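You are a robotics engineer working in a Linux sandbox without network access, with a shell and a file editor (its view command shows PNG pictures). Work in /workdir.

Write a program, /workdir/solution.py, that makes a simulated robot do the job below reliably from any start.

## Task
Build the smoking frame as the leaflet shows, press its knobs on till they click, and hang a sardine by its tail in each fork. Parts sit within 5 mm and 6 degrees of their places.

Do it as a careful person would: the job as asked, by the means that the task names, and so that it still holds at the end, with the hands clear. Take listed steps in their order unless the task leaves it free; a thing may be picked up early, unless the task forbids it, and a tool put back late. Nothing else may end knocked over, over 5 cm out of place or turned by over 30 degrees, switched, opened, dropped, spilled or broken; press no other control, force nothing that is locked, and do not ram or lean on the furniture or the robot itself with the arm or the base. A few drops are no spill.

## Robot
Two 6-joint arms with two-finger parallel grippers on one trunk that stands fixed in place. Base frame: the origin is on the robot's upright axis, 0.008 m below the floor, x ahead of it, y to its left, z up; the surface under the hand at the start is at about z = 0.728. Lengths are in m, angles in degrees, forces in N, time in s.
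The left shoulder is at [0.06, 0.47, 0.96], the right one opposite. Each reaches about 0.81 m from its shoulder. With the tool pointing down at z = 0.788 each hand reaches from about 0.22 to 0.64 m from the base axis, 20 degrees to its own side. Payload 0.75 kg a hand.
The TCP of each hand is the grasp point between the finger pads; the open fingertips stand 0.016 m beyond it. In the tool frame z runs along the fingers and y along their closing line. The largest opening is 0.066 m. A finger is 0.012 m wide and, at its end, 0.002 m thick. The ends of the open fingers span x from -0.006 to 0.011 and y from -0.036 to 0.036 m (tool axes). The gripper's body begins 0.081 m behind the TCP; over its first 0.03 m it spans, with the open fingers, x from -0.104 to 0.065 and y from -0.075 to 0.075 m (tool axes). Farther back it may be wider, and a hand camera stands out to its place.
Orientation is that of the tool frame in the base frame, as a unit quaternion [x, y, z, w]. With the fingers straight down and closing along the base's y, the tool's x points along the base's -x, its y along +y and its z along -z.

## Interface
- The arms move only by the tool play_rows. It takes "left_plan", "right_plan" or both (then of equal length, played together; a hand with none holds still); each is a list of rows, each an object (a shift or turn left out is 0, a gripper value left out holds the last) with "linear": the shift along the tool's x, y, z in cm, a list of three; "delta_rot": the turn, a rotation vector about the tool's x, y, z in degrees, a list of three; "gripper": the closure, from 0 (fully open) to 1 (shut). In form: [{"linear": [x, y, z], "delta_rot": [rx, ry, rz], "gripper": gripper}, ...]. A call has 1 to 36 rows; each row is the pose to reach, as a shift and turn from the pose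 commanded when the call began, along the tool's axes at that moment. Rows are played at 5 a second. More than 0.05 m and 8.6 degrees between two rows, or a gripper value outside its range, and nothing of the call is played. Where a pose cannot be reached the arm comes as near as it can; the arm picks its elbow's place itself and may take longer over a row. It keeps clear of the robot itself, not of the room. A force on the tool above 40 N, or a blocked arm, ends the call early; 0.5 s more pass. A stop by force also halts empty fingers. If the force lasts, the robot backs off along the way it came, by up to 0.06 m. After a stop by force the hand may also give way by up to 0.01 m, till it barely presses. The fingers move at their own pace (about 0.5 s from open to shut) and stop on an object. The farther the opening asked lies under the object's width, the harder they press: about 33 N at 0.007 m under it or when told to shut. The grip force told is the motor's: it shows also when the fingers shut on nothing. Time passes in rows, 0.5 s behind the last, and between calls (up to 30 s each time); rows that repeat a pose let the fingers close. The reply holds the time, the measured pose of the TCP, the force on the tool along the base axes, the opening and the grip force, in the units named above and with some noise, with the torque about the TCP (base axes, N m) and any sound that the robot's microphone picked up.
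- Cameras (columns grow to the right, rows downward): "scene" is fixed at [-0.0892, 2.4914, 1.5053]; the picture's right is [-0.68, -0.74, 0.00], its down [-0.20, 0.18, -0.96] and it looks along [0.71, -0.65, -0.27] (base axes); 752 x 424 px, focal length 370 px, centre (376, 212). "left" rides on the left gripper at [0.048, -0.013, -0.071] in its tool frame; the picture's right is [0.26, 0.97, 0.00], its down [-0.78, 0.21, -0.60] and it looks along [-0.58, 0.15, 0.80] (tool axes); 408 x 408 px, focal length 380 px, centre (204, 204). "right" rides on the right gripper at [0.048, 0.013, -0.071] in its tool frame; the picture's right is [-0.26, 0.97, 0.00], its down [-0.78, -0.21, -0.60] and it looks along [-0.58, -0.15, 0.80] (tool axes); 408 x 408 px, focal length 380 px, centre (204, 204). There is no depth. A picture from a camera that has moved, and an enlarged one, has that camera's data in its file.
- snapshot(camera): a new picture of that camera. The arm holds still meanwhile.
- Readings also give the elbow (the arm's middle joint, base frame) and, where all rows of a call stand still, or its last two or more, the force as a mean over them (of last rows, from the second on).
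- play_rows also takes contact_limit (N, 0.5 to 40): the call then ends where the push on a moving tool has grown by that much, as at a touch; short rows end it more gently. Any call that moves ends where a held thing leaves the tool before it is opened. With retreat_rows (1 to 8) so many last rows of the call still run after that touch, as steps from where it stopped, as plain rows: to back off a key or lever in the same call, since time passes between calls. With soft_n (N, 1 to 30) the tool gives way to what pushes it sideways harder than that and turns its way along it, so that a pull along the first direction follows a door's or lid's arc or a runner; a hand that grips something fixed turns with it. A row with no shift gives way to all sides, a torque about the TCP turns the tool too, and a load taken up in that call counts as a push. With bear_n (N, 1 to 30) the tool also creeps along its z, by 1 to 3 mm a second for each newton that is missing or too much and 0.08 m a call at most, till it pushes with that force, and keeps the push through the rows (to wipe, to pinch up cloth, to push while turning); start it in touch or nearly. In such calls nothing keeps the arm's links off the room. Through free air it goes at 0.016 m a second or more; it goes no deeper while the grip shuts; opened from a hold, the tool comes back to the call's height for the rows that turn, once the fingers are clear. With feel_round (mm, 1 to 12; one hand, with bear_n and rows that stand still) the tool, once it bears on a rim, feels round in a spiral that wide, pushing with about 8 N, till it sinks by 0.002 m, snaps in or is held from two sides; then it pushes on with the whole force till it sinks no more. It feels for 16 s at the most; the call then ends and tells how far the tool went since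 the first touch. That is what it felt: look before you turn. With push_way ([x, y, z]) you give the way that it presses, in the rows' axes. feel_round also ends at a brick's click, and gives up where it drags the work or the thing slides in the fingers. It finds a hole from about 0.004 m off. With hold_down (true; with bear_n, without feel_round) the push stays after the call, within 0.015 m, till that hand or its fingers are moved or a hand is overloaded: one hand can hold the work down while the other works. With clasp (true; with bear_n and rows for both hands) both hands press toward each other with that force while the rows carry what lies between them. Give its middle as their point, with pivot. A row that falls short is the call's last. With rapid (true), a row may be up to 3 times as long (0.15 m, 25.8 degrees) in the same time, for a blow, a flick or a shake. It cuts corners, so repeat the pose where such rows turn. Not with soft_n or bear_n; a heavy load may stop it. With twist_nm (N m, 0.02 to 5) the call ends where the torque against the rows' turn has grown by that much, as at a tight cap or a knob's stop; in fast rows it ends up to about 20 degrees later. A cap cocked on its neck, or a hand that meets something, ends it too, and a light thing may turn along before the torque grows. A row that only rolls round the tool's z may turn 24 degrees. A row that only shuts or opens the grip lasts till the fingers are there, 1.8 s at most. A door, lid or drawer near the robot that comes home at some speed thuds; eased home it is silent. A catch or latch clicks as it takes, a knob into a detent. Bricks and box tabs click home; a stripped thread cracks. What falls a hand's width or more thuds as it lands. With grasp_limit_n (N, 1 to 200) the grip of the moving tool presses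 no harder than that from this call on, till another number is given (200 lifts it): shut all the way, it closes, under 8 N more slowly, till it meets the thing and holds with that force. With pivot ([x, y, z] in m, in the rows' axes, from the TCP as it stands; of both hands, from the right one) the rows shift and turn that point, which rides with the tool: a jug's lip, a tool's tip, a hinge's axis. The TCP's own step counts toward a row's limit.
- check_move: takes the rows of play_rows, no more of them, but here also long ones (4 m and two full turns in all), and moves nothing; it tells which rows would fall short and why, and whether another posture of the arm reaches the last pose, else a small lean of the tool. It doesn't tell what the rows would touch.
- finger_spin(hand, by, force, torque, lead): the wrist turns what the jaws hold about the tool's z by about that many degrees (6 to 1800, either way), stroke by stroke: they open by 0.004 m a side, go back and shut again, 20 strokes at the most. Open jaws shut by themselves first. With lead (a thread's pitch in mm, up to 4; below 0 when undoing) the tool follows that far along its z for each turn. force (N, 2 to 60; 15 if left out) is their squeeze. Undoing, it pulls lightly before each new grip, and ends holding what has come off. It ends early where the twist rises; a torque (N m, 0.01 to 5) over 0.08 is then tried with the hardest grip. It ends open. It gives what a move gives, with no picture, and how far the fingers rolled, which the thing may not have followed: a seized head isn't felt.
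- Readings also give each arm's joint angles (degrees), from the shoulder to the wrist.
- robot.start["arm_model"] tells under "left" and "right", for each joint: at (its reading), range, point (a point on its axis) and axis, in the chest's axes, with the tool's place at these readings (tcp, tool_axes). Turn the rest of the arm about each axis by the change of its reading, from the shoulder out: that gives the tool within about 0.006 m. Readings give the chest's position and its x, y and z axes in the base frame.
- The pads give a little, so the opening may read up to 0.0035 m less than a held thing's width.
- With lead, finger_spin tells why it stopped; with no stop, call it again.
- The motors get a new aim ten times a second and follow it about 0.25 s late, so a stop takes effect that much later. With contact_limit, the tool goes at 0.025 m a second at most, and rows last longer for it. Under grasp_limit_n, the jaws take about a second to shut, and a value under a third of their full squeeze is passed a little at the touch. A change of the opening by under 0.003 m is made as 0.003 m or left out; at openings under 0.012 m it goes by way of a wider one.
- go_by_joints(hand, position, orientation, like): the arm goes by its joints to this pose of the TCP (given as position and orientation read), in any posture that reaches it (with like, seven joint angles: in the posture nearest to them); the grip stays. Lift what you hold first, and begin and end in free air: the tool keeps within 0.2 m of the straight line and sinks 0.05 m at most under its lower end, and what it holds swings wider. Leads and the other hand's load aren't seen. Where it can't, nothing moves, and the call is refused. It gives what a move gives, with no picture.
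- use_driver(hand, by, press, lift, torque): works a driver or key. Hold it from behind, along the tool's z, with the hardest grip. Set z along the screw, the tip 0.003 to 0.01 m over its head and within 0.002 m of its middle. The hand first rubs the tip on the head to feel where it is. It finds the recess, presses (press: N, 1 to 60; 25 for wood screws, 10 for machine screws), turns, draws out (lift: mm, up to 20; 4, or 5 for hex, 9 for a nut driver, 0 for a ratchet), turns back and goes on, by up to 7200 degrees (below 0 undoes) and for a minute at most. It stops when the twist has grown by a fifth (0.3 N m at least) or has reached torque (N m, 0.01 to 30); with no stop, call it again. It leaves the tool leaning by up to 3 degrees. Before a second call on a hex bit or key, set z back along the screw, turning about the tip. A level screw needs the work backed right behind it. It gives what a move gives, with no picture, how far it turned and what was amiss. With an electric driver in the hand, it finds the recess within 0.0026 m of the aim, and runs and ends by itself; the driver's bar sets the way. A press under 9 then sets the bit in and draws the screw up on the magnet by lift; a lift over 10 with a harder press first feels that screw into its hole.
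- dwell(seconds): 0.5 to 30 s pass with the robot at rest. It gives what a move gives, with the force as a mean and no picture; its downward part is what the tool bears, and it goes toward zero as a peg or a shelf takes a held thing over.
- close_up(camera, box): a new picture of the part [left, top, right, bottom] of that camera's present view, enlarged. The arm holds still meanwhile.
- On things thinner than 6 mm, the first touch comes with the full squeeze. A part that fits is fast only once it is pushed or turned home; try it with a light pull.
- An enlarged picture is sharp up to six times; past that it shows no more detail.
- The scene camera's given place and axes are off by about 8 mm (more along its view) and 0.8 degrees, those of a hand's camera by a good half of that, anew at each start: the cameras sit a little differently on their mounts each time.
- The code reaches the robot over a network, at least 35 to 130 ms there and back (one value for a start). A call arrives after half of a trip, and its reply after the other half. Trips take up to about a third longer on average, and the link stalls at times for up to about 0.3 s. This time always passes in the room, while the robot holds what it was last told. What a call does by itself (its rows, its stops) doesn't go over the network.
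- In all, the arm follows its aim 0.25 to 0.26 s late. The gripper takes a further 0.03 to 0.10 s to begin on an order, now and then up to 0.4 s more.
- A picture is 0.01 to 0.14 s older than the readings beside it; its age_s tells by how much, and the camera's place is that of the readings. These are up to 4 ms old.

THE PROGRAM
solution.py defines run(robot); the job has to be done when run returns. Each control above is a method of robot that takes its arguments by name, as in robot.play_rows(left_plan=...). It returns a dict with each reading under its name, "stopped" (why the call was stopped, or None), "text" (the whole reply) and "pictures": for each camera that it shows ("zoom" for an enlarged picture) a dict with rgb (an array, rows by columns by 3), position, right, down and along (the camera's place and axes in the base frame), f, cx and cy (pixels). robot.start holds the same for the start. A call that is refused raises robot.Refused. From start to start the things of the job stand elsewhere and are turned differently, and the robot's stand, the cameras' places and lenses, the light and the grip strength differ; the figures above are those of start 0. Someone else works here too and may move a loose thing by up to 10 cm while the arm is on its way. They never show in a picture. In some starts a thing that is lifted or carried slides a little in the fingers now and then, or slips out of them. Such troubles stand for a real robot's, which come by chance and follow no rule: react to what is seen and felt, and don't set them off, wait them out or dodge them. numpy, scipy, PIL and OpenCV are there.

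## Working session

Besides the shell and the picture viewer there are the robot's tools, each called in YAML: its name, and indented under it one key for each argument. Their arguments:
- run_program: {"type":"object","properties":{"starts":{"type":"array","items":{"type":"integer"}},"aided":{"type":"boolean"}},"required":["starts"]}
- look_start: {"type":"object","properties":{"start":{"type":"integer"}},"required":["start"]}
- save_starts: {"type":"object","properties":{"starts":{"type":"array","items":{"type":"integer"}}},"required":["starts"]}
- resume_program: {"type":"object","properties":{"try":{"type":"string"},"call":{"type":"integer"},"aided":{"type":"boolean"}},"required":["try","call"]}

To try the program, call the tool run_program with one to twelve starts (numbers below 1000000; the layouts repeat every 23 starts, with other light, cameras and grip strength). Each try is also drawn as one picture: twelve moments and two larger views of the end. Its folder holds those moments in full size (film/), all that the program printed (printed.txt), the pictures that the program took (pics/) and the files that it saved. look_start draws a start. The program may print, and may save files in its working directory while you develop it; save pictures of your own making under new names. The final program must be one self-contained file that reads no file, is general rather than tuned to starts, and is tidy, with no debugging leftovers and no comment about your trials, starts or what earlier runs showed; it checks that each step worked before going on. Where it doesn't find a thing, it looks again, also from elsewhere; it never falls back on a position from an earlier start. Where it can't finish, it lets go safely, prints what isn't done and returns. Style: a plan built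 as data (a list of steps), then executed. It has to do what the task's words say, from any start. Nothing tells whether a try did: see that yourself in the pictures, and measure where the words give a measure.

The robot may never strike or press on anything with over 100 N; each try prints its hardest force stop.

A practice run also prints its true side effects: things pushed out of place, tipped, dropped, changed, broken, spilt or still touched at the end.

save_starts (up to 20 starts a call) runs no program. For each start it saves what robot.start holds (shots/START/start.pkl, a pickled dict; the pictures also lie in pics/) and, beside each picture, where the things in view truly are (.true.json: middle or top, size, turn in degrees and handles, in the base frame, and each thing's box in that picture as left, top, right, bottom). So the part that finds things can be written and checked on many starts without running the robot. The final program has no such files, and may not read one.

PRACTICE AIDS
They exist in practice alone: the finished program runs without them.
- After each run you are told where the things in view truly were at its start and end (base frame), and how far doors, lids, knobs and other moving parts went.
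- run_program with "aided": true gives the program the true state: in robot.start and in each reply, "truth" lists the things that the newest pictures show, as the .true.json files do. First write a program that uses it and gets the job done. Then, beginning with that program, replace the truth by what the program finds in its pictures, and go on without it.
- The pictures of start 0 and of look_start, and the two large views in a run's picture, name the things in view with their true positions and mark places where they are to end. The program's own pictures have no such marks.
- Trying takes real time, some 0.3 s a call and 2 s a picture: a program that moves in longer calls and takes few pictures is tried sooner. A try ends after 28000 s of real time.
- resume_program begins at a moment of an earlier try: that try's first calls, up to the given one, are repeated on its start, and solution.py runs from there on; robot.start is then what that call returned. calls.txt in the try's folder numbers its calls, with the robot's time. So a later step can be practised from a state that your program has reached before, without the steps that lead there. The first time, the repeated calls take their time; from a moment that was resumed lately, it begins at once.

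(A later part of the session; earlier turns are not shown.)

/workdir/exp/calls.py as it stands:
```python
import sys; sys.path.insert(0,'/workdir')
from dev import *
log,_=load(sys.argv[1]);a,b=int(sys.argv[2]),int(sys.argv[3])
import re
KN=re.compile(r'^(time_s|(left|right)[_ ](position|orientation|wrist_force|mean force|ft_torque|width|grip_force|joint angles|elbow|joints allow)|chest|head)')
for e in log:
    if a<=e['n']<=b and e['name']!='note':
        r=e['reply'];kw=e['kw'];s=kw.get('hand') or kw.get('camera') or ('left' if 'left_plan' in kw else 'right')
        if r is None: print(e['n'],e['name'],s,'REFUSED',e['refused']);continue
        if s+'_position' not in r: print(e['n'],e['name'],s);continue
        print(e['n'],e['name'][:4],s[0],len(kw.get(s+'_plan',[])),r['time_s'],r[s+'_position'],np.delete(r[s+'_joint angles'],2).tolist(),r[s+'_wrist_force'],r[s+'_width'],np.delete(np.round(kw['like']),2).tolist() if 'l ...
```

```bash
cd /workdir; grep -n "not in the left" -B9 -A7 runs/044_start88/out.txt | cut -c1-160 | sed -n 1,110p
```

```text
350-    settle 2 0.45
351-    shut 34.3
352-  put 87 right None call 882
353-   lag 0.1 [-0.2 -1.2 -0.1] [-3.4 -5.2  3.2]
354-the sardine at +87 mm along the frame try 1.5 call 887
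355-    fit 891 sardine [-3.4  1.6 -1.3  0.   0.   1.5] 0.72
356-    settle 1 0.94
357-    settle 2 3.86
358-    shut 38.4
359:the sardine at -29 mm along the frame: the sardine is not in the left hand
360-the sardine at -29 mm along the frame try 2.5 call 897
361-  sweep 4 909
362-    sardine 0.71 0.0 [0.3434 0.0469 0.7248]
363-    sardine 0.71 1.0 [0.3433 0.047  0.7256]
364-    sardine 0.7 0.93 [0.3435 0.0478 0.7253]
365-    sardine 0.58 0.47 [0.3405 0.0523 0.7319]
366-    sardine 0.54 0.0 [0.5362 0.0033 0.7338]
--
567-    settle 0 0.53
568-    shut 34.1
569-  put 87 right None call 1328
570-   lag 0.5 [-0.6  0.2 -0.5] [-2.7 -5.4  2.2]
571-the sardine at +87 mm along the frame try 1.5 call 1333
572-    fit 1337 sardine [-4.5  2.8 -1.   0.   0.   0.8] 0.73
573-    settle 2 0.17
574-    settle 2 3.24
575-    shut 41.5
576:the sardine at +87 mm along the frame: the sardine is not in the left hand
577-the sardine at +87 mm along the frame try 2.5 call 1344
578-  sweep 4 1356
579-    sardine 0.63 0.0 [0.3306 0.0867 0.7241]
580-    sardine 0.62 1.0 [0.3305 0.0867 0.7233]
581-     inspected 0.77 [0.3314 0.0868 0.7247] [0.8 0.1 0.6] [-1.06   -5.8769]
582-  slide left sardine 1.3 [-21.  -1.   9.] [13.8652  5.8779] [ 57.  48.  82.  -8.  64. -25.] call 1360
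583-    fit 1362 sardine [ 0.5  2.9 -1.3 -0.  -0.  -0. ] 0.7
--
593-the sardine at +87 mm along the frame try 3.0 call 1379
594-  sweep 5 1391
595-    sardine 0.71 0.0 [0.3333 0.0853 0.7235]
596-    sardine 0.71 1.0 [0.3333 0.0853 0.7231]
597-    sardine 0.42 0.33 [0.3189 0.1178 0.7331]
598-    fit 1394 sardine [-0.8  2.4 -0.7  0.  -0.  -0.4] 0.75
599-    settle 1 0.81
600-    settle 2 6.59
601-    shut 45.6
602:the sardine at +87 mm along the frame: the sardine is not in the left hand
603-the sardine at +87 mm along the frame try 4.0 call 1400
604-  sweep 3 1410
605-    sardine 0.81 0.0 [0.3329 0.0844 0.7232]
606-    sardine 0.8 1.0 [0.3329 0.0846 0.7239]
607-    sardine 0.38 0.4 [0.334  0.1189 0.7331]
608-    fit 1412 sardine [-0.   1.9 -0.5 -0.   0.  -0.1] 0.76
609-    settle 1 0.76
610-    settle 2 6.9
611-    shut 36.7
612:the sardine at +87 mm along the frame: the sardine is not in the left hand
613-the sardine at +87 mm along the frame try 5.0 call 1418
614-  sweep 4 1431
615-    sardine 0.8 0.0 [0.332  0.0871 0.7214]
616-    sardine 0.8 1.0 [0.332  0.0872 0.722 ]
617-    sardine 0.41 0.87 [0.3285 0.0982 0.7237]
618-     inspected 0.77 [0.3296 0.0869 0.7242] [-2.4 -0.2  2.8] [-1.013   0.4843]
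619-  slide left sardine 1.9 [-27.   0.  11.] [-16.0124  -0.4844] [ 49.  36. 108.  21.  26. -56.] call 1435
--
651-  sweep 4 1505
652-    sardine 0.69 0.0 [0.3182 0.0818 0.7236]
653-    sardine 0.69 1.0 [0.3183 0.0818 0.7231]
654-    sardine 0.53 0.73 [0.3167 0.0862 0.7214]
655-    sardine 0.52 0.4 [0.3059 0.1334 0.7333]
656-    fit 1508 sardine [-1.   0.3 -0.9 -0.  -0.  -0.8] 0.72
657-    settle 1 0.3
658-    settle 2 5.4
659-    shut 45.1
660:the sardine at +87 mm along the frame: the sardine is not in the left hand
661-the sardine at +87 mm along the frame try 7.0 call 1514
662-  sweep 4 1526
663-    sardine 0.77 0.0 [0.3182 0.0825 0.7225]
664-    sardine 0.77 1.0 [0.3182 0.0826 0.7229]
665-    sardine 0.4 0.33 [0.3164 0.0922 0.7333]
666-    sardine 0.35 0.73 [0.3147 0.0949 0.7267]
667-    fit 1528 sardine [-1.1 -0.1 -0.9 -0.  -0.  -0.5] 0.75
668-    settle 2 0.72
669-    settle 2 7.51
670-    shut 45.4
671:the sardine at +87 mm along the frame: the sardine is not in the left hand
672-the sardine at +87 mm along the frame try 8.0 call 1535
673-  sweep 5 1550
674-    sardine 0.69 0.0 [0.3179 0.0816 0.7243]
675-    sardine 0.68 1.0 [0.3179 0.0816 0.7237]
676-    sardine 0.59 0.67 [0.3164 0.0863 0.7245]
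677-    sardine 0.48 0.4 [0.3078 0.1325 0.7324]
678-    fit 1553 sardine [-3.5  0.  -0.8  0.   0.   0.2] 0.7
679-    settle 1 0.51
680-    settle 2 5.34
681-    shut 41.0
682:the sardine at +87 mm along the frame: the sardine is not in the left hand
683-the sardine at +87 mm along the frame try 9.0 call 1559
684-  sweep 5 1575
685-    sardine 0.63 0.0 [0.3157 0.0819 0.7245]
686-    sardine 0.63 1.0 [0.3158 0.0819 0.7248]
687-    sardine 0.41 0.87 [0.3144 0.0914 0.7231]
688-    sardine 0.38 0.4 [0.3096 0.1158 0.7317]
689-    fit 1578 sardine [ 0.7  0.8 -1.   0.   0.  -0.8] 0.75
```

```bash
cd /workdir; cat src/d_arm.py | sed -n 95,381p
```

```text
        return np.array([-sag - friction, -sag + friction]) * DEG + self.band_shift

    def feel_band(self, before, aims):
        """Shift the bands by how far the joints fell short of where these aims should have dragged them."""
        low, high = self.band(self.motors)
        expected = before
        for aim in aims:
            expected = np.clip(expected, aim - high, aim - low)
        short = np.clip(expected - self.motors, -0.6 * DEG, 0.6 * DEG)
        upward = aims[-1] - self.motors > (low + high) / 2
        self.band_shift += short * np.where([~upward, upward], 0.3, 0.2)
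        middle = self.band_shift.mean(0)
        self.band_shift = middle + np.clip(self.band_shift - middle, -0.1 * (high - low), 0.1 * (high - low))

    def misreading(self, motors, errors):
        return errors[6:12] + np.r_[0, errors[12:16], 0] * self.weight(motors)

    def steady(self, q):
        """Whether the arm's weight takes up the play of its shoulder."""
        return self.weight(q)[1] > 2.0

    def body(self, errors):
        return self.nominal.altered(errors[16:19], errors[19:21], errors[21:24])

    def learn(self, errors):
        self.errors, self.kin = errors, self.body(errors)
        self.kin.limits = self.nominal.limits + self.misreading(self.STRETCHED, errors)[:, None]

    def mount(self, errors=None):
        errors = self.errors if errors is None else errors
        return pose(self.stated_mount[:3, 3] + errors[:3], rot(errors[3:6]) @ self.stated_mount[:3, :3])

    def camera(self, motors, errors):
        return self.body(errors).forward(motors + self.misreading(motors, errors)) @ self.mount(errors)

    @property
    def q(self):
        return self.motors + self.misreading(self.motors, self.errors)

    @property
    def tool(self):
        return self.kin.forward(self.q)

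    # -- pictures

    def finger_place(self, side, width, errors=None):
        return inv(self.mount(errors)) @ pose((0, side * width / 2, 0))

    def develop(self, data):
        """The picture, whose stated place also tells the joint angles more finely than the readings."""
        picture = Picture(data, None)
        finer = self.nominal.nearest(self.stated_camera(data) @ inv(self.stated_mount), self.motors, -4 * DEG)
        if finer is not None and np.abs(finer - self.motors).max() < 3 * DEG:
            self.motors = finer
        picture.arm, picture.motors, picture.width = self, self.motors, self.width
        return self.register(picture)

    def register(self, picture):
        """Give a picture its camera's pose and the fingers' places by the present calibration."""
        picture.camera, picture.opening = self.camera(picture.motors, self.errors), None
        picture.screens = [(FINGERS[side], self.finger_place(side, picture.width), 1.2 * MM) for side in FINGERS]
        return picture

    def snapshot(self):
        return self.develop(self.call("snapshot", camera=self.side)["pictures"][self.side])

    def close_up(self, points, border=6):
        """An enlarged picture of the part of the view in which the points show."""
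        pixels = self.lens.pixels(apply(inv(self.tool @ self.mount()), points))
        low, high = pixels.min(0) - border, pixels.max(0) + border
        full = self.lens.size.min()
        side = max((high - low).max(), full / 6)
        if side > 0.8 * full:
            return self.snapshot()
        corner = np.clip((low + high - side) / 2, 0, self.lens.size - side).astype(int)
        box = corner.tolist() + (corner + int(side)).tolist()
        return self.develop(self.call("close_up", camera=self.side, box=box)["pictures"]["zoom"])

    # -- moves

    def send(self, aims, grip=None, free=True, **options):
        """Play the motors' aims as rows, in free air or not; returns why they were stopped, if they were."""
        before, forward = self.motors, self.nominal.forward
        aims = [aim for a, b in zip([self.aim] + aims, aims)
                for aim in np.linspace(a, b, 2 + int(max(vec(*gap(forward(a), forward(b))) / (0.047, 8.2 * DEG))))[1:]]
        for first in range(0, len(aims), 36):
            part = aims[first:first + 36]
            rows = []
            for aim in part:
                step = inv(self.command) @ forward(aim)
                rows.append({"linear": (step[:3, 3] * 100).tolist(), "delta_rot": (rotvec(step) / DEG).tolist()})
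                if grip is not None:
                    rows[-1]["gripper"] = float(np.clip(1 - grip / self.OPEN, 0, 1))
            try:
                reply = self.call("play_rows", **{self.side + "_plan": rows}, **options)
            except self.robot.Refused as refusal:
                raise Trouble(f"a move was refused: {refusal}") from refusal
            self.read(reply)
            stopped = reply["stopped"] or ("out of reach" if "out of reach" in reply["text"] else None)
            self.track([self.aim] + part, stopped)
            if stopped:
                return stopped
        if free:
            self.feel_band(before, aims)
        return None

    def track(self, aims, stopped):
        """Keep count of the commanded pose, from which the next rows are measured."""
        measured = self.nominal.forward(self.motors)
        self.aim = aims[-1]
        if stopped and "row's line" in stopped:
            line = [a + t * (b - a) for a, b in zip(aims, aims[1:]) for t in np.linspace(0, 1, 8)]
            self.aim = min(line, key=lambda aim: gap(self.nominal.forward(aim), measured)[0])
        elif stopped:
            self.aim = self.motors
        self.command = self.nominal.forward(self.aim)
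        self.command_known = self.command_known and self.aim is aims[-1]

    def by_joints(self, aim):
        """In free air, command an aim absolutely; this also gets through the straight wrist."""
        T = self.nominal.forward(aim)
        try:
            reply = self.call("go_by_joints", hand=self.side, position=T[:3, 3].tolist(), like=np.insert(aim / DEG, 2, 0).tolist(),
                              orientation=Rotation.from_matrix(T[:3, :3]).as_quat().tolist())
        except self.robot.Refused:
            return self.send(list(np.linspace(self.aim, aim, 8)[1:]))
        self.read(reply)
        self.command_known = True
        self.track([self.aim, aim], reply["stopped"])
        return reply["stopped"]

    def go(self, postures, grip=None):
        """Go through postures in free air."""
        pace = (0.025, 5 * DEG) if self.held else ()
        for bent, run in itertools.groupby(filled([self.q] + postures), lambda q: abs(q[4]) > 12 * DEG):
            run = list(run)
            for leg in [run] if bent else np.array_split(run, 1 + len(run) // 20):
                stopped = self.follow(leg, *pace, grip=grip) if bent else self.by_joints(self.aim_for(leg[-1]))
                if stopped:
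                    raise Stopped(stopped)
        if np.abs(self.q - postures[-1]).max() > 8 * DEG:
            raise Stopped("the arm came to another posture")
        if not self.command_known:
            self.by_joints(self.aim)

    def aim_for(self, q, lead=0):
        """The aim that brings the arm to a posture, with each joint moving down (-1), up (1) or neither."""
        motors = q - self.misreading(q - self.misreading(q, self.errors), self.errors)
        low, high = self.band(motors)
        return motors + low + (high - low) * (1 + lead) / 2

    def lead(self):
        low, high = self.band(self.motors)
        return np.clip(2 * (self.aim - self.motors - low) / (high - low) - 1, -1, 1)

    def follow(self, postures, step=0.035, turn=7 * DEG, grip=None, **options):
        """Go through the postures, easing in and out, with sag and friction allowed for."""
        dense = filled([self.q] + list(postures))
        poses = [self.kin.forward(q) for q in dense]
        rows = np.cumsum([0] + [max(vec(*gap(a, b)) / (step, turn)) + 1e-9 for a, b in zip(poses, poses[1:])])
        count = math.ceil(rows[-1]) + 2
        pace = np.minimum(1, np.minimum(np.arange(count) + 1, count - np.arange(count)) / 3)
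        marks = np.r_[0, np.cumsum(pace)] / pace.sum() * rows[-1]
        path = np.column_stack([np.interp(marks, rows, dense[:, j]) for j in range(6)])
        lead, aims = self.lead(), []
        for before, q in zip(path, path[1:]):
            lead = np.clip(lead + np.clip((q - before) / (0.06 * DEG), -1.2, 1.2), -1, 1)
            aims.append(self.aim_for(q, lead))
        return self.send(aims + aims[-1:] * 2, grip, **options)

    def straight(self, poses, like=None):
        """The postures along straight lines through the poses, or None where they jump or end."""
        q = self.q if like is None else like
        postures = []
        for A, B in zip([self.kin.forward(q)] + list(poses), poses):
            count = math.ceil(max(vec(*gap(A, B)) / (0.008, 3 * DEG)) + 1e-6)
            for k in range(count):
                following = self.kin.nearest(between(A, B, (k + 1) / count), q, -DEG)
                if following is None or np.abs(following - q).max() > 25 * DEG:
                    return None
                q = following
                postures.append(q)
        return postures

    def line(self, *poses, step=0.008, turn=3 * DEG, **options):
        postures = self.straight(poses)
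        if postures is None:
            raise Trouble("a straight move is out of reach")
        stopped = self.follow(postures, step, turn, **options)
        if stopped:
            raise Stopped(stopped)

    def deviation(self, goal, point):
        """How far a point of the tool and the tool's turn are from a goal, and how the joints change that."""
        tool, J = self.tool, self.kin.jacobian(self.q)
        J[:3] += np.cross(J[3:].T, tool[:3, :3] @ point).T
        return np.r_[apply(goal, point) - apply(tool, point), rotvec(goal[:3, :3] @ tool[:3, :3].T)], J

    def settle(self, goal, slack=(1, 1, 2), twist_slack=(1, 1, 1), point=(0, 0, 0), frame=np.eye(3), tries=7):
        """Nudge single joints till the tool's point is at its goal within slack (mm, degrees)."""
        scale = 1 / np.r_[vec(*slack) * MM, vec(*twist_slack) * DEG]
        to_frame = np.kron(np.eye(2), frame.T) * scale[:, None]
        scatter = vec(0.06, 0.1, 0.14, 0.15, 0.17, 0.14) * DEG
        for attempt in range(tries + 1):
            miss, J = (to_frame @ part for part in self.deviation(goal, point))
            if np.abs(miss).max() <= 1 or attempt == tries:
                break
            choices = []
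            for used in map(np.array, list(itertools.product((0, 1), repeat=6))[1:]):
                move = np.linalg.solve((J * used).T @ (J * used) + np.eye(6) / (4 * DEG) ** 2, (J * used).T @ miss)
                choices.append((np.sum((J @ move - miss) ** 2) + np.sum((J * scatter * used) ** 2), move))
            move = min(choices, key=lambda choice: choice[0])[1]
            move = move / max(1, np.abs(move).max() / (2 * DEG))
            lead = np.where(np.abs(move) > 0.02 * DEG, np.sign(move), np.clip(self.lead(), -0.4, 0.4))
            stopped = self.send([self.aim_for(self.q + move, lead)] * 3)
            if stopped:
                raise Stopped(stopped)
        return np.abs(miss).max()

    def press(self, goal, point, most):
        """Push down with a point of the tool, harder and harder but without straying from the goal.

        Returns the force at which something clicked, or None.
        """
        aims, clicked = [self.aim], None
        self.hear("snap", "click")
        for force in range(3, most + 1, 3):
            miss, J = self.deviation(goal, point)
            print('   press', force, (miss / np.repeat((MM, DEG), 3)).round(1), self.force)  # DEBUG
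            if norm(miss[:2]) > 7 * MM or miss[2] > 12 * MM or norm(self.force) > 35:
                break
            correction = np.linalg.lstsq(J, miss * (1.2, 1.2, 0, 0.7, 0.7, 0.7), rcond=0.01)[0]
            aims.append(aims[-1] + correction - 3 * J[2] / self.STIFFNESS)
            if self.send([(aims[-2] + aims[-1]) / 2] + aims[-1:] * 2, free=False):
                return None
            if self.hear("snap", "click"):
                clicked = force
                break
        self.send(aims[::-1], free=False)
        return clicked

    def hear(self, *sounds):
        """Whether one of these sounds was heard since it was last asked for."""
        return sum(self.sounds.pop(sound, 0) for sound in sounds) > 0

    def haul(self, poses):
        """Draw something along these poses, pulling as much harder as it drags, and ease off at the end."""
        strain = np.zeros(6)
        for T in poses + poses[-1:]:
            q = self.kin.nearest(T, self.q, -DEG)
            if q is None or self.send(list(np.linspace(self.aim, self.aim_for(q) + strain, 6)[[1, 2, 3, 4, 5, 5]]), free=False):
                break
            strain += vec(1.5, 0.8, 0.8, 0.5, 0.5, 0.5) * (q - self.q)
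            strain /= max(1, norm(strain * self.STIFFNESS) / 8, np.abs(strain).max() / (6 * DEG))
            print('   haul', ((T - self.tool)[:3, 3] / MM).round(1), (strain * self.STIFFNESS).round(2), self.force, self.width)  # DEBUG
        self.send(list(np.linspace(self.aim, self.aim_for(self.q), 10)[1:]), free=False)

    def stroke(self, poses, point, force):
        """Go along these poses while a point of the tool bears down with a force."""
        aims, q = [self.aim], self.q
        for T in poses:
            before, q = q, self.kin.nearest(T, q, -3 * DEG)
            if q is None:
                break
            aim = self.aim_for(q, np.sign(q - before)) - force * self.deviation(T, point)[1][2] / self.STIFFNESS
            aims += list(np.linspace(aims[-1], np.clip(aim, *self.nominal.limits.T * 0.998), 5)[1:])
        self.send(aims, free=False)

    def withdraw(self):
        """Go back into free air by the way that was noted for it."""
        way, self.way_out = self.way_out, []
        if way:
            self.command_known = False
            self.line(*way, free=False)

    def holds(self):
        return 0.5 * self.held.grip.width - MM < self.width < self.held.grip.width + 3 * MM

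    def check_hold(self):
        if not self.holds():
            raise Trouble(f"the {self.held.kind.name} is not in the {self.side} hand")

    def open(self, width=OPEN):
        self.send([self.aim] * 4, width, free=False)

    def shut(self, force=200):
        self.send([self.aim] * 6, 0.0, free=False, grasp_limit_n=force)
```

```bash
cd /workdir; sed -n 175,341p src/f_survey.py; sed -n 25,50p src/d_arm.py
```

```text
        """The base as this picture alone shows it, looked for within reach pixels of the guess."""
        start, fits = inv(picture.camera) @ guess, []
        for roll in np.arange(-(reach // 15), reach // 15 + 1) * 2.5 * DEG:
            T = pose(rotation=rot(unit(start[:3, 3]) * roll)) @ start
            shift, _ = slide([Sighting(picture, BASE.shape, lambda x: T)], None, reach)
            T = pose(rotation=picture.swing(T[:3, 3], shift)) @ T
            fit = Sighting(picture, BASE.shape, lambda x, T=T: T @ twist(x))
            fit.x, _ = refine([fit], np.zeros(6), np.repeat((0.01, 0.04), 3) * min(1, reach / 20),
                              (4, 2.5, 1.5, 1.0, 0.7)[2 * (reach < 6):])
            fit.agreed = fit.support(fit.x, 0.7)
            fit.score = fit.agreed.sum() / (len(fit.agreed) + 40)
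            fit.found = picture.camera @ fit.place(fit.x)
            fits.append(fit)
        return max(fits, key=lambda fit: fit.score)

    def spot_base(self, picture):
        """The best fit of the base among the plate-sized patches on the mat in one picture."""
        chart = Chart((0.15, -1.0), (1.0, 1.0), 0.005)
        plain = chart.plain([picture], self.room.table + PLATE_TOP * MM)
        fits = [self.fit_base(picture, flat_pose(x, y, self.room.table, yaw + flip), 15)
                for x, y, yaw in chart.patches(plain, vec(0.21, 0.055), 3) for flip in (0, math.pi)]
        return max(fits, key=lambda fit: fit.score)

    @staticmethod
    def discord(fit):
        """A function that tells, in six sigmas, how far errors and a base's place are from a fit."""
        p, use = fit.picture, np.flatnonzero(fit.agreed > 0.4)[::2]
        T = fit.place(fit.x)
        lands = p.pixels(apply(T, fit.points[use]))

        def misses(S):
            return ((p.pixels(apply(S, fit.points[use])) - lands) * fit.normal[use]).sum(1)
        ways, rates, _ = np.linalg.svd(slopes(lambda x: misses(twist(x) @ T), np.zeros(6), Lookout.JITTER), full_matrices=False)
        weights = (ways / np.hypot(rates, 1.0)).T
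        return lambda x: weights @ misses(inv(p.arm.camera(p.motors, x[:-4])) @ flat_pose(*x[-4:]))

    def unknowns(self, arm):
        """Where the arm's errors and the base's place stand among all unknowns."""
        n = len(Arm.DOUBT)
        return np.r_[np.arange(n) + n * self.arms.index(arm), np.arange(4) + 2 * n]

    def adjust(self, fits, base):
        """Solve for both arms' errors and the base's place; returns it and the remaining doubt."""
        doubt = np.r_[Arm.DOUBT, Arm.DOUBT, 0.05, 0.05, 0.015, 0.2]
        guess = np.r_[np.zeros(len(doubt) - 4), base[:2, 3], self.room.table, yaw_of(base)]
        x = np.r_[self.arms[0].errors, self.arms[1].errors, base[:3, 3], yaw_of(base)]
        tips = np.array([(4, 33, 15), (4, -33, 15)]) * MM
        terms = [(fit.picture.arm, self.discord(fit)) for fit in fits]
        terms += [(arm, lambda x, arm=arm: (apply(arm.mount(x) @ inv(arm.seen_mount), tips) - tips).ravel() / (0.3 * MM))
                  for arm in self.arms]
        for _ in range(6):
            rates = [slopes(term, x[self.unknowns(arm)], doubt[self.unknowns(arm)]) for arm, term in terms]
            misses = [term(x[self.unknowns(arm)]) for arm, term in terms]
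            step = None
            for _ in range(6):
                H, g = np.eye(len(x)), (guess - x) / doubt
                for (arm, _), J, miss in zip(terms, rates, misses):
                    index = self.unknowns(arm)
                    trust = 1 if step is None else 1 / (1 + np.mean((miss + J @ step[index]) ** 2) / 4)
                    H[np.ix_(index, index)] += trust * J.T @ J
                    g[index] -= trust * J.T @ miss
                step = np.linalg.solve(H, g)
            x = x + step * doubt
            if np.abs(step).max() < 0.3:
                break
        self.misses = [np.sqrt(np.mean(term(x[self.unknowns(arm)]) ** 2)) for arm, term in terms]  # DEBUG
        for arm in self.arms:
            arm.learn(x[self.unknowns(arm)][:-4])
        for picture in self.album:
            picture.arm.register(picture)
        return flat_pose(*x[-4:]), np.linalg.inv(H) * np.outer(doubt, doubt)

    def telling_view(self, arm, candidates, base, covariance):
        """The candidate posture whose picture of the base is least foreseeable, and by how many pixels."""
        index = self.unknowns(arm)
        spread = np.linalg.cholesky(covariance[np.ix_(index, index)])
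        x, zero = np.r_[arm.errors, base[:3, 3], yaw_of(base)], np.zeros(len(index))
        lens, rated = arm.lens, []
        for k in self.rng.permutation(len(candidates))[:40]:
            q = candidates[k]

            def pixels(y):
                e = x + spread @ y
                return lens.pixels(apply(inv(arm.camera(q - x[6:12], e[:-4])) @ flat_pose(*e[-4:]), BASE.balls[:, :3])).ravel()
            J = slopes(pixels, zero, zero + 1)
            blur = math.sqrt(np.mean(np.sum(J ** 2, 1)))
            gain = np.linalg.slogdet(np.eye(len(J)) + J @ J.T / 0.4 ** 2)[1]
            rated.append((gain - 0.4 * np.abs(q - arm.q).max(), k, blur))
        _, k, blur = max(rated)
        return candidates.pop(k), blur

    def find_base(self):
        """Look over the table from above till a picture shows the base well."""
        fits = []
        for y in (0.12, 0.4, -0.1, 0.25):
            for arm in self.arms:
                side = np.sign(arm.kin.shoulder[1])
                eye = vec(0.27, side * max(y, 0.2), self.room.table + 0.48)
                view = vec(0.56, side * y, self.room.table) - eye
                tool = pose(eye, axes_zy(view, EX) @ rot(-EX * 7 * DEG)) @ inv(arm.mount())
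                self.travel(arm, arm.kin.nearest(tool, self.PARKED))
                self.album.append(arm.snapshot())
                self.fit_fingers(arm)
                fits.append(self.spot_base(self.album[-1]))
            best = max(fits, key=lambda fit: fit.score)
            if best.score > 0.55:
                break
        if best.score < 0.4:
            raise Trouble("the frame's base is not to be seen")
        return best

    def calibrate(self):
        """Look at the base from many postures, which shows the arms' errors and the table's height."""
        fits = [self.find_base()]
        for arm in self.arms:
            arm.seen_mount = arm.mount()
        base, covariance = self.adjust(fits, flat_pose(*fits[0].found[:2, 3], self.room.table, yaw_of(fits[0].found)))
        for arm in sorted(self.arms, key=lambda a: a is not fits[0].picture.arm):
            self.park(self.room.other(arm))
            far = max(0.6, norm(base[:3, 3] - arm.kin.shoulder) - 0.25)
            candidates = self.viewpoints(arm, base[:3, 3], (0.3, far), flattest=20, count=300)
            candidates.sort(key=lambda q: -min(6, arm.lens.shows(apply(inv(arm.kin.forward(q) @ arm.mount()) @ base, BASE.balls[:, :3])).sum()))
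            del candidates[120:]
            for _ in range(min(self.VIEWS, len(candidates))):
                q, blur = self.telling_view(arm, candidates, base, covariance)
                try:
                    self.travel(arm, q)
                except Trouble:
                    continue
                self.album.append(arm.snapshot())
                fit = self.fit_base(self.album[-1], base, int(np.clip(3 * blur, 8, 75)))
                if fit.score > 0.45:
                    fits.append(fit)
                    base, covariance = self.adjust(fits, base)
            self.fit_fingers(arm)
            arm.seen_mount = arm.mount()
            base, covariance = self.adjust(fits, base)
        fits = [self.fit_base(picture, base, 4) for picture in self.album[2:]]
        fits = [fit for fit in fits if fit.score > 0.45]
        base, _ = self.adjust(fits, base)
        print(np.round(self.misses, 1), base[:3, 3], yaw_of(base) / DEG)
        self.room.table = base[2, 3]
        return base

    def sweep(self, points, views):
        """Take pictures till these points on the table are each seen well two or three times."""
        wanted, pictures = np.full(len(points), 2.2), []
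        for arm in self.arms:
            other = self.room.other(arm)
            own = (norm(points - arm.kin.shoulder) < norm(points - other.kin.shoulder)) | bool(other.held)
            if arm.held or not (wanted * own).any():
                continue
            self.park(other)
            targets = points[self.rng.choice(np.flatnonzero(own), 30)]
            postures = [q for target in targets for q in self.viewpoints(arm, target, (0.33, 0.6), flattest=42, count=6)]
            seen = np.array([sharpness(arm.lens, arm.kin.forward(q) @ arm.mount(), points) for q in postures])
            for _ in range(min(len(postures), math.ceil(views * own.mean()))):
                gains = np.minimum(seen, wanted) @ (wanted * (0.4 + own))
                k = np.argmax(gains / (1 + 0.08 * np.abs(np.array(postures) - arm.q).max(1)))
                if gains[k] < 0.02 * len(points):
                    break
                with contextlib.suppress(Trouble):
                    self.travel(arm, postures[k])
                    pictures.append(arm.snapshot())
                    wanted = np.maximum(wanted - seen[k], 0)
                seen[k] = 0
        return pictures


class Arm:
    """Poses and postures here are true ones; only the rows sent are in the motors' terms."""

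    OPEN = 0.066
    STRETCHED = vec(0, 70, 40, 0, 20, 0) * DEG
    STIFFNESS = vec(43, 265, 227, 78, 37, 10)   # of each joint, N m a radian
    # The arm's unknown errors, each with the size to be expected of it.
    DOUBT = np.r_[
        [4 * MM] * 3, [0.5 * DEG] * 3,        # 0: the camera's shift and turn on its mount
        vec(2, 1.5, 1.5, 4, 3, 4) * DEG,      # 6: the joints' offsets
        vec(0.05, 0.05, 0.2, 0.2) * DEG,      # 12: how the four loaded joints give under a torque
        [4 * MM] * 3, [0.4 * DEG] * 2,        # 16: the shoulder's shift and lean
        [1 * MM] * 3]                         # 21: the links' lengths and sideways offset

    def __init__(self, robot, side):
        start = robot.start
        model = start["arm_model"][side]
        self.robot, self.side = robot, side
        self.kin = self.nominal = Kinematics(model, vec(*start["chest position"]))
        self.motors = np.array(model["at"])[Kinematics.JOINTS] * DEG
        self.stated_mount = inv(self.nominal.forward(self.motors)) @ self.stated_camera(start["pictures"][side])
        self.errors = np.zeros(len(self.DOUBT))
        self.read(start)
        self.band_shift = np.zeros((2, 6))
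```

```bash
cd /workdir; for r in runs/04[034]_start*; do echo -n "$r "; head -1 $r/out.txt | cut -c1-125; done; python3 exp/calls.py 044_start88 1394 1400 2>&1 | cut -c1-250 | tail -12; python3 exp/calls.py 044_start88 1642 1649 2>&1 | cut -c1-250 | tail -12
```

```text
runs/040_start2003 [0.3 0.6 0.7 0.5 0.4 0.5 0.9 0.7 1.5 0.4 0.5 0.4 1.4 0.5 0.8 0.3 0.6 0.6 0.4 0.6 0.5 0.5 0.4 0.4] [ 0.6    -0.0296  0.7231] 9
runs/040_start2104 [0.7 0.4 0.4 0.6 0.4 0.6 0.2 0.7 0.6 0.5 0.3 0.8 1.  1.6 0.7 0.6 1.2 0.7 0.7 1.3 0.7 0.5 4.1 0.4] [0.613  0.0252 0.7204] -89.
runs/040_start22 [0.1 0.3 1.5 0.6 0.6 0.3 1.  0.4 0.4 0.8 0.5 0.7 1.3 0.4 0.5 0.6 0.7 0.7 0.5 0.6 0.3 0.7 0.9 0.5] [ 0.6796 -0.1784  0.7164] -
runs/040_start2205 [0.3 0.6 0.4 0.6 0.6 1.  0.5 0.2 0.3 0.7 0.4 1.  0.9 0.6 0.2 0.7 1.  0.5 0.4 0.7 0.4 0.3 0.5 0.7] [ 0.5814 -0.1284  0.7206] -
runs/040_start2306 [0.3 0.4 0.6 0.6 0.4 0.5 0.5 0.5 0.6 0.7 0.4 0.7 0.4 0.2 0.4 0.5 0.7 0.7 0.3 0.5 1.3 0.6 0.5 0.3] [ 0.5738 -0.0001  0.7133] -
runs/040_start2407 [0.5 0.6 0.8 0.8 0.6 0.5 1.1 0.9 0.6 0.4 0.6 0.4 0.3 0.2 0.6 0.4 0.4 0.4 0.5 0.8 0.6 0.6 0.4 0.4] [ 0.5315 -0.0154  0.7193] -
runs/040_start2508 [ 0.9  0.5  0.9  0.8  0.7  1.8  0.8  1.3  1.1  1.   0.7  0.3  0.4  0.3  0.5  0.5  0.5  0.9  1.   1.1  0.5  0.9 18.1  0.6] [0.
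runs/040_start2609 [0.3 0.4 0.4 0.4 0.7 0.5 0.9 0.3 0.8 0.9 0.6 0.3 1.  0.5 0.4 0.4 0.3 0.7 1.2 0.5 0.7 0.3 0.6 0.6] [ 0.5621 -0.064   0.7103] -
runs/040_start59 [0.6 0.3 1.1 0.3 0.5 0.7 0.4 0.5 0.7 0.4 0.6 0.3 0.2 0.4 0.4 0.2 0.5 0.2 0.4 0.5 0.5 0.3 0.2] [ 0.5802 -0.3135  0.7278] -97.4
runs/043_start26 [0.2 0.9 1.  0.4 0.6 0.6 0.3 0.8 0.5 0.4 0.8 0.4 1.5 0.9 0.4 0.4 0.6 0.8 1.1 0.9 0.7 1.9 0.2 0.2] [0.5947 0.3556 0.7276] -90.
runs/043_start57 [0.5 0.3 0.5 0.6 0.3 0.3 0.2 0.5 0.6 0.5 0.7 0.5 0.4 0.6 0.3 0.4 0.9 0.2 0.5 0.2 0.6 0.6 0.4 0.3] [0.6079 0.0334 0.7233] -89.
runs/043_start80 [ 0.7  0.7  0.6  0.4  0.5  0.4  0.7  0.8  0.5  0.6  0.9  0.5  0.6  0.3  0.6  0.1  0.4  0.4  0.7  0.4  0.3  0.6 47.9] [0.5521 
runs/043_start81 [0.6 0.1 0.8 1.  0.5 0.3 1.5 0.6 0.3 0.7 0.7 0.4 0.7 0.3 0.3 0.5 0.6 0.7 0.6 0.7 0.5 0.6 0.8 0.8] [0.6081 0.2302 0.728 ] -95.
runs/044_start105 [ 0.7  0.1  0.9  0.8  0.2  0.7  0.3  0.7  0.6  0.6  0.5  0.5  0.7  0.4  0.4  0.6  0.4  0.3  0.4  0.2  0.4  0.5  0.7 25.7] [0.
runs/044_start106 [0.4 0.4 1.3 0.9 0.7 0.5 0.5 0.5 0.6 0.4 0.5 0.4 0.4 0.6 0.6 0.8 0.6 0.7 0.3 0.5 0.7 0.9 0.5 0.4] [0.5111 0.238  0.7258] -91.
runs/044_start113 [0.5 0.4 1.7 0.5 0.7 0.5 0.6 0.5 0.4 0.5 1.1 0.1 0.4 0.2 0.7 0.2 1.9 0.7 0.3 0.6 0.6 0.6 0.3 0.3] [ 0.562  -0.0645  0.7178] 8
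runs/044_start26 [0.2 1.1 0.9 0.6 0.5 0.6 0.4 0.8 0.3 0.4 0.8 0.6 1.5 0.8 0.4 0.5 0.6 0.6 1.  0.8 0.8 1.8 0.3 0.3] [0.5946 0.3555 0.7278] -90.
runs/044_start57 [0.7 0.3 0.5 0.5 0.3 0.6 0.2 0.3 0.6 0.5 0.7 0.8 0.3 0.5 0.2 0.3 0.6 0.3 0.4 0.3 0.5 0.4 0.5 0.2] [0.6079 0.0335 0.7234] -89.
runs/044_start83 [0.4 0.2 0.4 0.6 0.4 0.9 0.6 1.  0.7 1.1 0.7 0.5 0.7 0.5 0.5 0.2 0.6 0.4 0.4 0.6 0.4 0.5 0.4] [0.5157 0.3376 0.7256] -91.9791
runs/044_start88 [2.1 0.2 1.4 1.  0.9 1.1 0.8 1.3 0.7 1.5 1.1 1.1 0.4 1.1 1.3 0.5 0.5 0.5 0.5 0.9 1.3 1.2 3.3 0.3] [0.5918 0.1298 0.7161] -91.
runs/044_start94 [ 0.6  0.3  0.4  0.9  1.   0.7  0.6  1.   0.7  1.1  0.6  0.8  0.7  0.5  0.3  1.7  0.5  0.6  1.3  0.5  0.5  0.5 19.9  0.6] [ 0
runs/044_start99 [0.6 0.2 0.8 0.6 0.8 0.4 0.7 0.4 0.4 0.6 0.9 0.8 0.9 0.4 0.4 0.3 0.5 0.6 0.4 0.5 0.3 0.3 0.3 0.4] [0.573  0.2598 0.727 ] -83.
1394 snapshot left
1395 play l 10 3111.1 [0.33, 0.1136, 0.7501] [56.7, 44.8, 83.9, -9.7, 63.8, -26.1] [0.2, -0.5, 1.8] 0.048  
1396 play l 3 3112.3 [0.3301, 0.1121, 0.7518] [56.7, 44.5, 84.0, -9.5, 63.5, -26.1] [3.0, -3.1, -3.5] 0.048  
1397 play l 8 3114.5 [0.3285, 0.1148, 0.7396] [56.8, 45.6, 84.8, -9.7, 61.8, -26.1] [-2.9, 1.8, 15.8] 0.0482  
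1398 play l 3 3115.7 [0.3285, 0.1147, 0.7396] [56.8, 45.6, 84.7, -9.7, 61.8, -26.2] [-2.9, 3.6, 15.5] 0.0482  
1399 play l 3 3116.9 [0.3286, 0.1147, 0.7396] [56.7, 45.6, 84.7, -9.7, 61.8, -26.2] [-4.7, 4.4, 17.4] 0.0482  
1400 play l 6 3123.5 [0.3275, 0.1147, 0.7394] [56.8, 45.7, 84.7, -9.5, 61.9, -26.3] [-5.8, 4.4, 19.3] 0.0456  
1642 play l 9 3767.5 [0.4107, 0.5207, 0.753] [-7.2, 27.0, 118.5, -3.1, 35.8, -13.9] [-1.8, -1.0, 1.9] 0.0511  
1643 play l 3 3768.7 [0.4106, 0.5209, 0.753] [-7.2, 27.1, 118.5, -3.2, 35.8, -14.2] [0.6, -1.2, -0.9] 0.0511  
1644 play l 8 3770.9 [0.4109, 0.5219, 0.7385] [-7.4, 29.5, 118.2, -3.1, 33.8, -14.6] [-5.8, -1.0, 13.7] 0.0514  
1645 play l 3 3772.1 [0.4109, 0.5219, 0.7384] [-7.4, 29.5, 118.2, -3.1, 33.8, -14.6] [-7.5, 1.1, 19.0] 0.0511  
1646 play l 3 3773.3 [0.4109, 0.5219, 0.7384] [-7.5, 29.5, 118.2, -3.0, 33.8, -14.6] [-6.9, -0.5, 20.9] 0.0511  
1647 play l 33 3776.4 [0.4119, 0.5227, 0.7385] [-7.3, 30.5, 116.2, -3.5, 37.1, -13.6] [-1.2, -1.3, 5.6] 0.0509  ['stops so far: 1, the hardest at 41 N', 'stopped in row 13 (left hand): the force on the tool passed its limit at 41 N (the readings are 
1648 play l 11 3779.3 [0.4172, 0.5239, 0.7914] [-7.3, 22.3, 116.1, -3.3, 43.7, -14.5] [0.0, 0.4, -2.8] 0.0511  ['stops so far: 1, the hardest at 41 N']
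1649 play l 18 3783.7 [0.4555, 0.4757, 1.0371] [-15.3, 7.2, 90.4, 29.8, 86.6, 58.5] [1.6, 0.7, -2.0] 0.066  ['stops so far: 1, the hardest at 41 N']
```

```bash
cd /workdir; sed -n 100,174p src/f_survey.py; sed -n 196,372p src/b_vision.py
```

```text
            if len(seen):
                maps = p.edge_maps(max(1, round(0.7 * self.cell * p.f / np.median(seen[:, 2]))))
                u, v = (p.pixels(seen) + 0.5).astype(int).T
                for k, way in enumerate(self.WAYS @ p.camera[:3, :3]):
                    du, dv = (way[:2] - seen[:, :2] * (way[2] / seen[:, 2:])).T
                    across = np.round(np.arctan2(-du, dv) * (12 / math.pi)).astype(int) % 12
                    total[k][cells] += weight[cells] * maps[across, v, u]
                weights = weights + weight * (weight > 0.1)
        return (total / weights).astype(np.float32)


class Lookout:
    PARKED = vec(-15, -35, 95, 0, 95, 0) * DEG
    JITTER = np.repeat((0.2 * MM, 0.04 * DEG), 3)
    VIEWS = 10

    def __init__(self, robot):
        self.robot = robot
        self.arms = [Arm(robot, "left"), Arm(robot, "right")]
        self.room = Room(self.arms)
        self.rng = np.random.default_rng(1)
        self.album = [arm.lens for arm in self.arms]

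    def travel(self, arm, goal, insist=True):
        """Take the arm to a posture through free air; if need be, an idle other arm makes way."""
        way, other = Route(self.room, arm, goal).find(), self.room.other(arm)
        if way is None and insist and not other.bound_for:
            self.park(other, False)
            way = Route(self.room, arm, goal).find()
        if way is None:
            raise Trouble(f"no free way for the {arm.side} arm")
        arm.go(way, None if arm.held else arm.OPEN)

    def park(self, arm, insist=True):
        if np.abs(arm.q - self.PARKED).max() > 10 * DEG:
            self.travel(arm, self.PARKED, insist)

    def viewpoints(self, arm, target, distances, steepest=90, flattest=40, count=150):
        """Free postures from which the camera sees the target above the fingers."""
        gauge, found = self.room.gauge(arm, floor=Room.CLUTTER), []
        for _ in range(count * 25):
            rise = math.asin(self.rng.uniform(math.sin(flattest * DEG), math.sin(steepest * DEG)))
            back = rot(EZ * self.rng.uniform(0, 2 * math.pi)) @ vec(math.cos(rise), 0, math.sin(rise))
            R = axes_zy(-back, self.rng.normal(size=3)) @ rot(-EX * 9 * DEG)
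            tool = pose(target + back * self.rng.uniform(*distances), R) @ inv(arm.mount())
            for q in arm.kin.solutions(tool, 10 * DEG):
                if abs(q[4]) > 22 * DEG and abs(q[3]) < 110 * DEG and arm.steady(q) and gauge(self.room.balls(arm, q, arm.OPEN)).min() > 0.05:
                    found.append(q)
            if len(found) >= count:
                break
        return found

    def fit_fingers(self, arm):
        """Find how the camera sits on its mount from where the fingers show."""
        pictures = [p for p in self.album if p.arm is arm]

        def sightings(shift):
            return [Sighting(p, FINGERS[side], lambda x, p=p, side=side: arm.finger_place(side, p.width, x + shift))
                    for p in pictures for side in FINGERS]

        for p in pictures:
            p.screens = []
        rim = np.array([(x, side * y, z) for side in (1, -1) for x, y, z in FINGER_INSIDE + FINGER_OUTSIDE]) * MM
        rim[:, 1] += np.repeat((0.5, -0.5), len(rim) // 2) * pictures[0].width
        sign = np.tile([1] * len(FINGER_INSIDE) + [-1] * len(FINGER_OUTSIDE), 2)
        light = np.log(np.max([p.smooth.max(2) for p in pictures], 0) + 10).clip(0, 4.7)
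        shifts = np.array(list(itertools.product(np.arange(-14, 14.1, 1.0), repeat=3))) * MM
        pixels = pictures[0].pixels(apply(inv(arm.stated_mount), rim - shifts[:, None]))
        shift = np.r_[shifts[np.argmin(pictures[0].sample(pixels, light) @ sign)], 0, 0, 0]
        x, _ = refine(sightings(shift), np.zeros(6), arm.DOUBT[:6] * (1, 1, 1, 0.2, 0.2, 0.2), (6, 4, 2.5, 1.5, 1))
        arm.errors[:6] = x + shift
        for p in pictures:
            arm.register(p)

    def fit_base(self, picture, guess, reach):


class Sighting:
    """A shape in a picture; place(x) is its pose in the camera's frame for the unknowns x."""

    def __init__(self, picture, shape, place, others=()):
        self.picture, self.shape, self.place = picture, shape, place
        self.screens = picture.screens + [(other, inv(picture.camera) @ T, 0.6 * MM) for other, T in others]

    def pick(self, x, spacing=3.0):
        """Choose evenly spaced visible points of the outline."""
        picture, T = self.picture, self.place(x)
        points, steps = self.shape.outline(inv(T)[:3, 3])
        seen = apply(T, points)
        at = picture.pixels(seen)
        along = picture.pixels(apply(T, points + steps)) - at
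        length = norm(along) * (picture.inside(at) & (seen[:, 2] > 0.02))
        spacing = max(spacing, length.sum() / 900)
        keep = np.flatnonzero(np.diff(np.floor(np.cumsum(length) / spacing), prepend=0) > 0)
        for shape, S, margin in [(self.shape, T, -0.2 * MM)] + self.screens:
            if len(keep):
                keep = keep[~shape.hides(inv(S)[:3, 3], apply(inv(S), seen[keep]), margin)]
        self.points, self.at, self.along = points[keep], at[keep], unit(along[keep])
        self.normal = self.along[:, ::-1] * (1, -1)

    def measure(self, x, reach):
        """Find the edges that cross the outline's normals within reach pixels."""
        self.pick(x)
        if not len(self.points):
            self.offsets = self.strength = np.zeros((0, 1))
            return
        s = np.arange(-reach - 1, reach + 1.1, 0.5)
        grid = (self.at[:, None, None] + s[None, :, None, None] * self.normal[:, None, None]
                + vec(-2.6, -1.3, 0, 1.3, 2.6)[None, None, :, None] * self.along[:, None, None])
        colours = self.picture.sample(grid)
        profile = colours.mean(2)
        slope = norm(profile[:, 2:] - profile[:, :-2])
        sideways = norm(colours[:, 2:-2, 3:].mean(2) - colours[:, 2:-2, :2].mean(2)) / 4
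        before, here, after = slope[:, :-2], slope[:, 1:-1], slope[:, 2:]
        clear = np.maximum(here - sideways, 0) * ((here >= before) & (here > after))
        strength = clear ** 2 / (clear ** 2 + (1.3 * self.picture.faint) ** 2)
        offsets = s[2:-2] + 0.25 * np.clip((after - before) / (2 * here - before - after + 1e-6), -1, 1)
        best = np.argsort(-strength, axis=1)[:, :6]
        self.offsets = np.take_along_axis(offsets, best, 1)
        self.strength = np.take_along_axis(strength, best, 1)

    def directions(self):
        """Which of the twelve edge maps belongs to each point."""
        return np.round(np.arctan2(self.normal[:, 1], self.normal[:, 0]) * 12 / math.pi).astype(int) % 12

    def travel(self, x):
        """How far each point has moved along its normal since it was picked."""
        return ((self.picture.pixels(apply(self.place(x), self.points)) - self.at) * self.normal).sum(1)

    def support(self, x, width=1.0):
        """For each point, how well an edge of the picture agrees with it (0 to 1)."""
        miss = self.offsets - self.travel(x)[:, None]
        return (self.strength * np.exp(-0.5 * (miss / width) ** 2)).max(1)


def slide(sightings, x, reach, blur=2):
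    """The shift in pixels that best lays the outlines of one picture on its edges, and its score."""
    maps = sightings[0].picture.edge_maps(blur)
    height, width = maps.shape[1:]
    total, count = np.zeros((2 * reach + 1,) * 2, np.float32), 0
    for s in sightings:
        s.pick(x, 2.0 + blur)
        bins = s.directions()
        for (u, v), k in zip(np.round(s.at).astype(int) - reach, bins):
            patch = maps[k, max(v, 0):min(v + len(total), height), max(u, 0):min(u + len(total), width)]
            total[max(-v, 0):max(-v, 0) + patch.shape[0], max(-u, 0):max(-u, 0) + patch.shape[1]] += patch
        count += len(bins)
    v, u = np.unravel_index(total.argmax(), total.shape)
    return vec(u - reach, v - reach), total.max() / max(count, 1)


def refine(sightings, x, sigma, widths=(4, 2.5, 1.5, 1.0, 0.7)):
    """Pull the outlines onto the nearest edges; the unknowns are expected within sigma of zero."""
    x, sigma = np.array(x, float), np.asarray(sigma, float)
    for width in widths:
        for s in sightings:
            s.measure(x, int(2.5 * width + 2))
        rates = [slopes(s.travel, x, sigma) for s in sightings]
        for _ in range(4):
            H, g = np.eye(len(x)), -x / sigma
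            for s, J in zip(sightings, rates):
                miss = s.offsets - s.travel(x)[:, None]
                odds = s.strength * np.exp(-0.5 * (miss / width) ** 2)
                share = odds / (odds.sum(1, keepdims=True) + 0.15) * 0.3 / width ** 2
                H += J.T @ (J * share.sum(1)[:, None])
                g += J.T @ (share * miss).sum(1)
            x = x + np.linalg.solve(H, g) * sigma
    return x, H / np.outer(sigma, sigma)


class Fit:
    """Where pictures show a shape that is expected within sigma (mm, degrees, in a frame) of a guess.

    The unknowns are a twist in that frame and a slight turn of the camera at each of its stands.
    """

    def __init__(self, shape, pictures, guess, frame, sigma, others=()):
        self.frame, self.local, self.wobble = frame, inv(frame) @ guess, pictures[0].wobble
        self.sigma = np.maximum(sigma, 0.01) * np.repeat((MM, DEG), 3)
        first = [next(k for k, other in enumerate(pictures) if max(gap(other.camera, p.camera)) < 0.003) for p in pictures]
        self.stands = dict(zip(pictures, np.unique(first, return_inverse=True)[1]))
        self.sightings = [Sighting(p, shape, functools.partial(self.place, p, inv(p.camera)), others) for p in pictures]
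        self.x = np.zeros(6 + 2 * len(set(first)))
        self.search()
        self.x, _ = refine(self.sightings, self.x, np.r_[self.sigma, np.full(len(self.x) - 6, self.wobble)], (2.0, 1.3, 0.9))
        self.pose = frame @ twist(self.x) @ self.local
        agreed = [s.support(self.x, 1.5) for s in self.sightings]
        self.scores = [a.sum() / (len(a) + 10) for a in agreed]
        self.score = self.weakest(np.concatenate(agreed))

    def weakest(self, agreed):
        """The share of agreeing points among those that fix the shape along its worst direction."""
        across = np.vstack([unit(np.cross(s.picture.rays(s.at), s.picture.rays(s.at + s.along))) for s in self.sightings])
        shares = linalg.eigvalsh(across.T * agreed @ across + 2.4 * np.eye(3), across.T @ across + 3 * np.eye(3))
        return min(shares[0], agreed.sum() / (len(agreed) + 15))

    def turn(self, picture, x):
        k = 6 + 2 * self.stands[picture]
        return pose(rotation=rot((x[k], x[k + 1], 0)))

    def place(self, picture, to_camera, x):
        return self.turn(picture, x) @ to_camera @ self.frame @ twist(x) @ self.local

    def anchor(self, known):
        """Move the pictures' cameras so that the shape shows in its known pose; other things are then measured against it."""
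        for picture in self.stands:
            picture.camera = known @ inv(self.pose) @ picture.camera @ inv(self.turn(picture, self.x))
            picture.wobble = 0.01 * DEG

    def search(self, count=2500):
        """Sample twists from coarse to fine for the one that lays the outlines best on the edges."""
        rng, sigma = np.random.default_rng(0), self.sigma
        views, stiffness = [], np.zeros((6, 6))
        for s in self.sightings:
            s.pick(self.x)
            use = np.arange(0, len(s.points), 1 + len(s.points) // 160)
            if len(use) > 3:
                points = apply(self.local, s.points[use])
                views.append((s.picture, inv(s.picture.camera) @ self.frame, points, s.directions()[use]))
                J = slopes(lambda x: apply(twist(x), points).ravel(), np.zeros(6), sigma)
                stiffness += J.T @ J / len(points) / len(self.sightings)

        if not views:
            return

        def agreement(picture, edges, seen, directions):
            u, v = np.moveaxis(np.clip(picture.pixels(seen) + 0.5, 0, picture.size - 1).astype(int), -1, 0)
            return edges[directions, v, u].sum(1)

        samples = rng.normal(size=(2 * count, 6)) * rng.uniform(0.2, 1.8, (2 * count, 1))
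        coarsest = np.clip(0.22 * math.sqrt(np.linalg.eigvalsh(stiffness)[-1]), 0.8 * MM, 4 * MM)
        for blur in np.geomspace(coarsest, 0.5 * MM, 3):
            maps = [p.edge_maps(max(1, round(blur * p.f / apply(T, points)[:, 2].mean()))) for p, T, points, _ in views]
            stray = np.linalg.cholesky(np.linalg.inv(stiffness / blur ** 2 + 4 * np.eye(6)))
            for _ in range(3):
                turns = Rotation.from_rotvec(samples[:, 3:] * sigma[3:]).as_matrix()
                scores = -0.5 * (samples ** 2).sum(1)
                for (p, T, points, directions), edges in zip(views, maps):
                    seen = points @ (T[:3, :3] @ turns).transpose(0, 2, 1) + apply(T, samples[:, :3] * sigma[:3])[:, None]
                    scores += agreement(p, edges, seen, directions)
                elite = samples[np.argsort(-scores)[:count // 25]]
                steps = rng.normal(size=(count, 6)) * np.where(rng.random((count, 6)) < 0.12, 4, 0.6)
                samples = np.vstack([elite, np.repeat(elite, 25, 0) + steps @ stray.T])
        self.x[:6] = samples[0] * sigma
        wobbles = np.array(list(itertools.product(np.linspace(-3, 3, 25), repeat=2)))
        turns = Rotation.from_rotvec(np.pad(wobbles, ((0, 0), (0, 1))) * self.wobble).as_matrix()
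        for stand in set(self.stands.values()):
            scores = -1.5 * (wobbles ** 2).sum(1)
            for (p, T, points, directions), edges in zip(views, maps):
                if self.stands[p] == stand:
                    scores += agreement(p, edges, apply(T @ twist(self.x), points) @ turns.transpose(0, 2, 1), directions)
            self.x[6 + 2 * stand:8 + 2 * stand] = wobbles[scores.argmax()] * self.wobble
```

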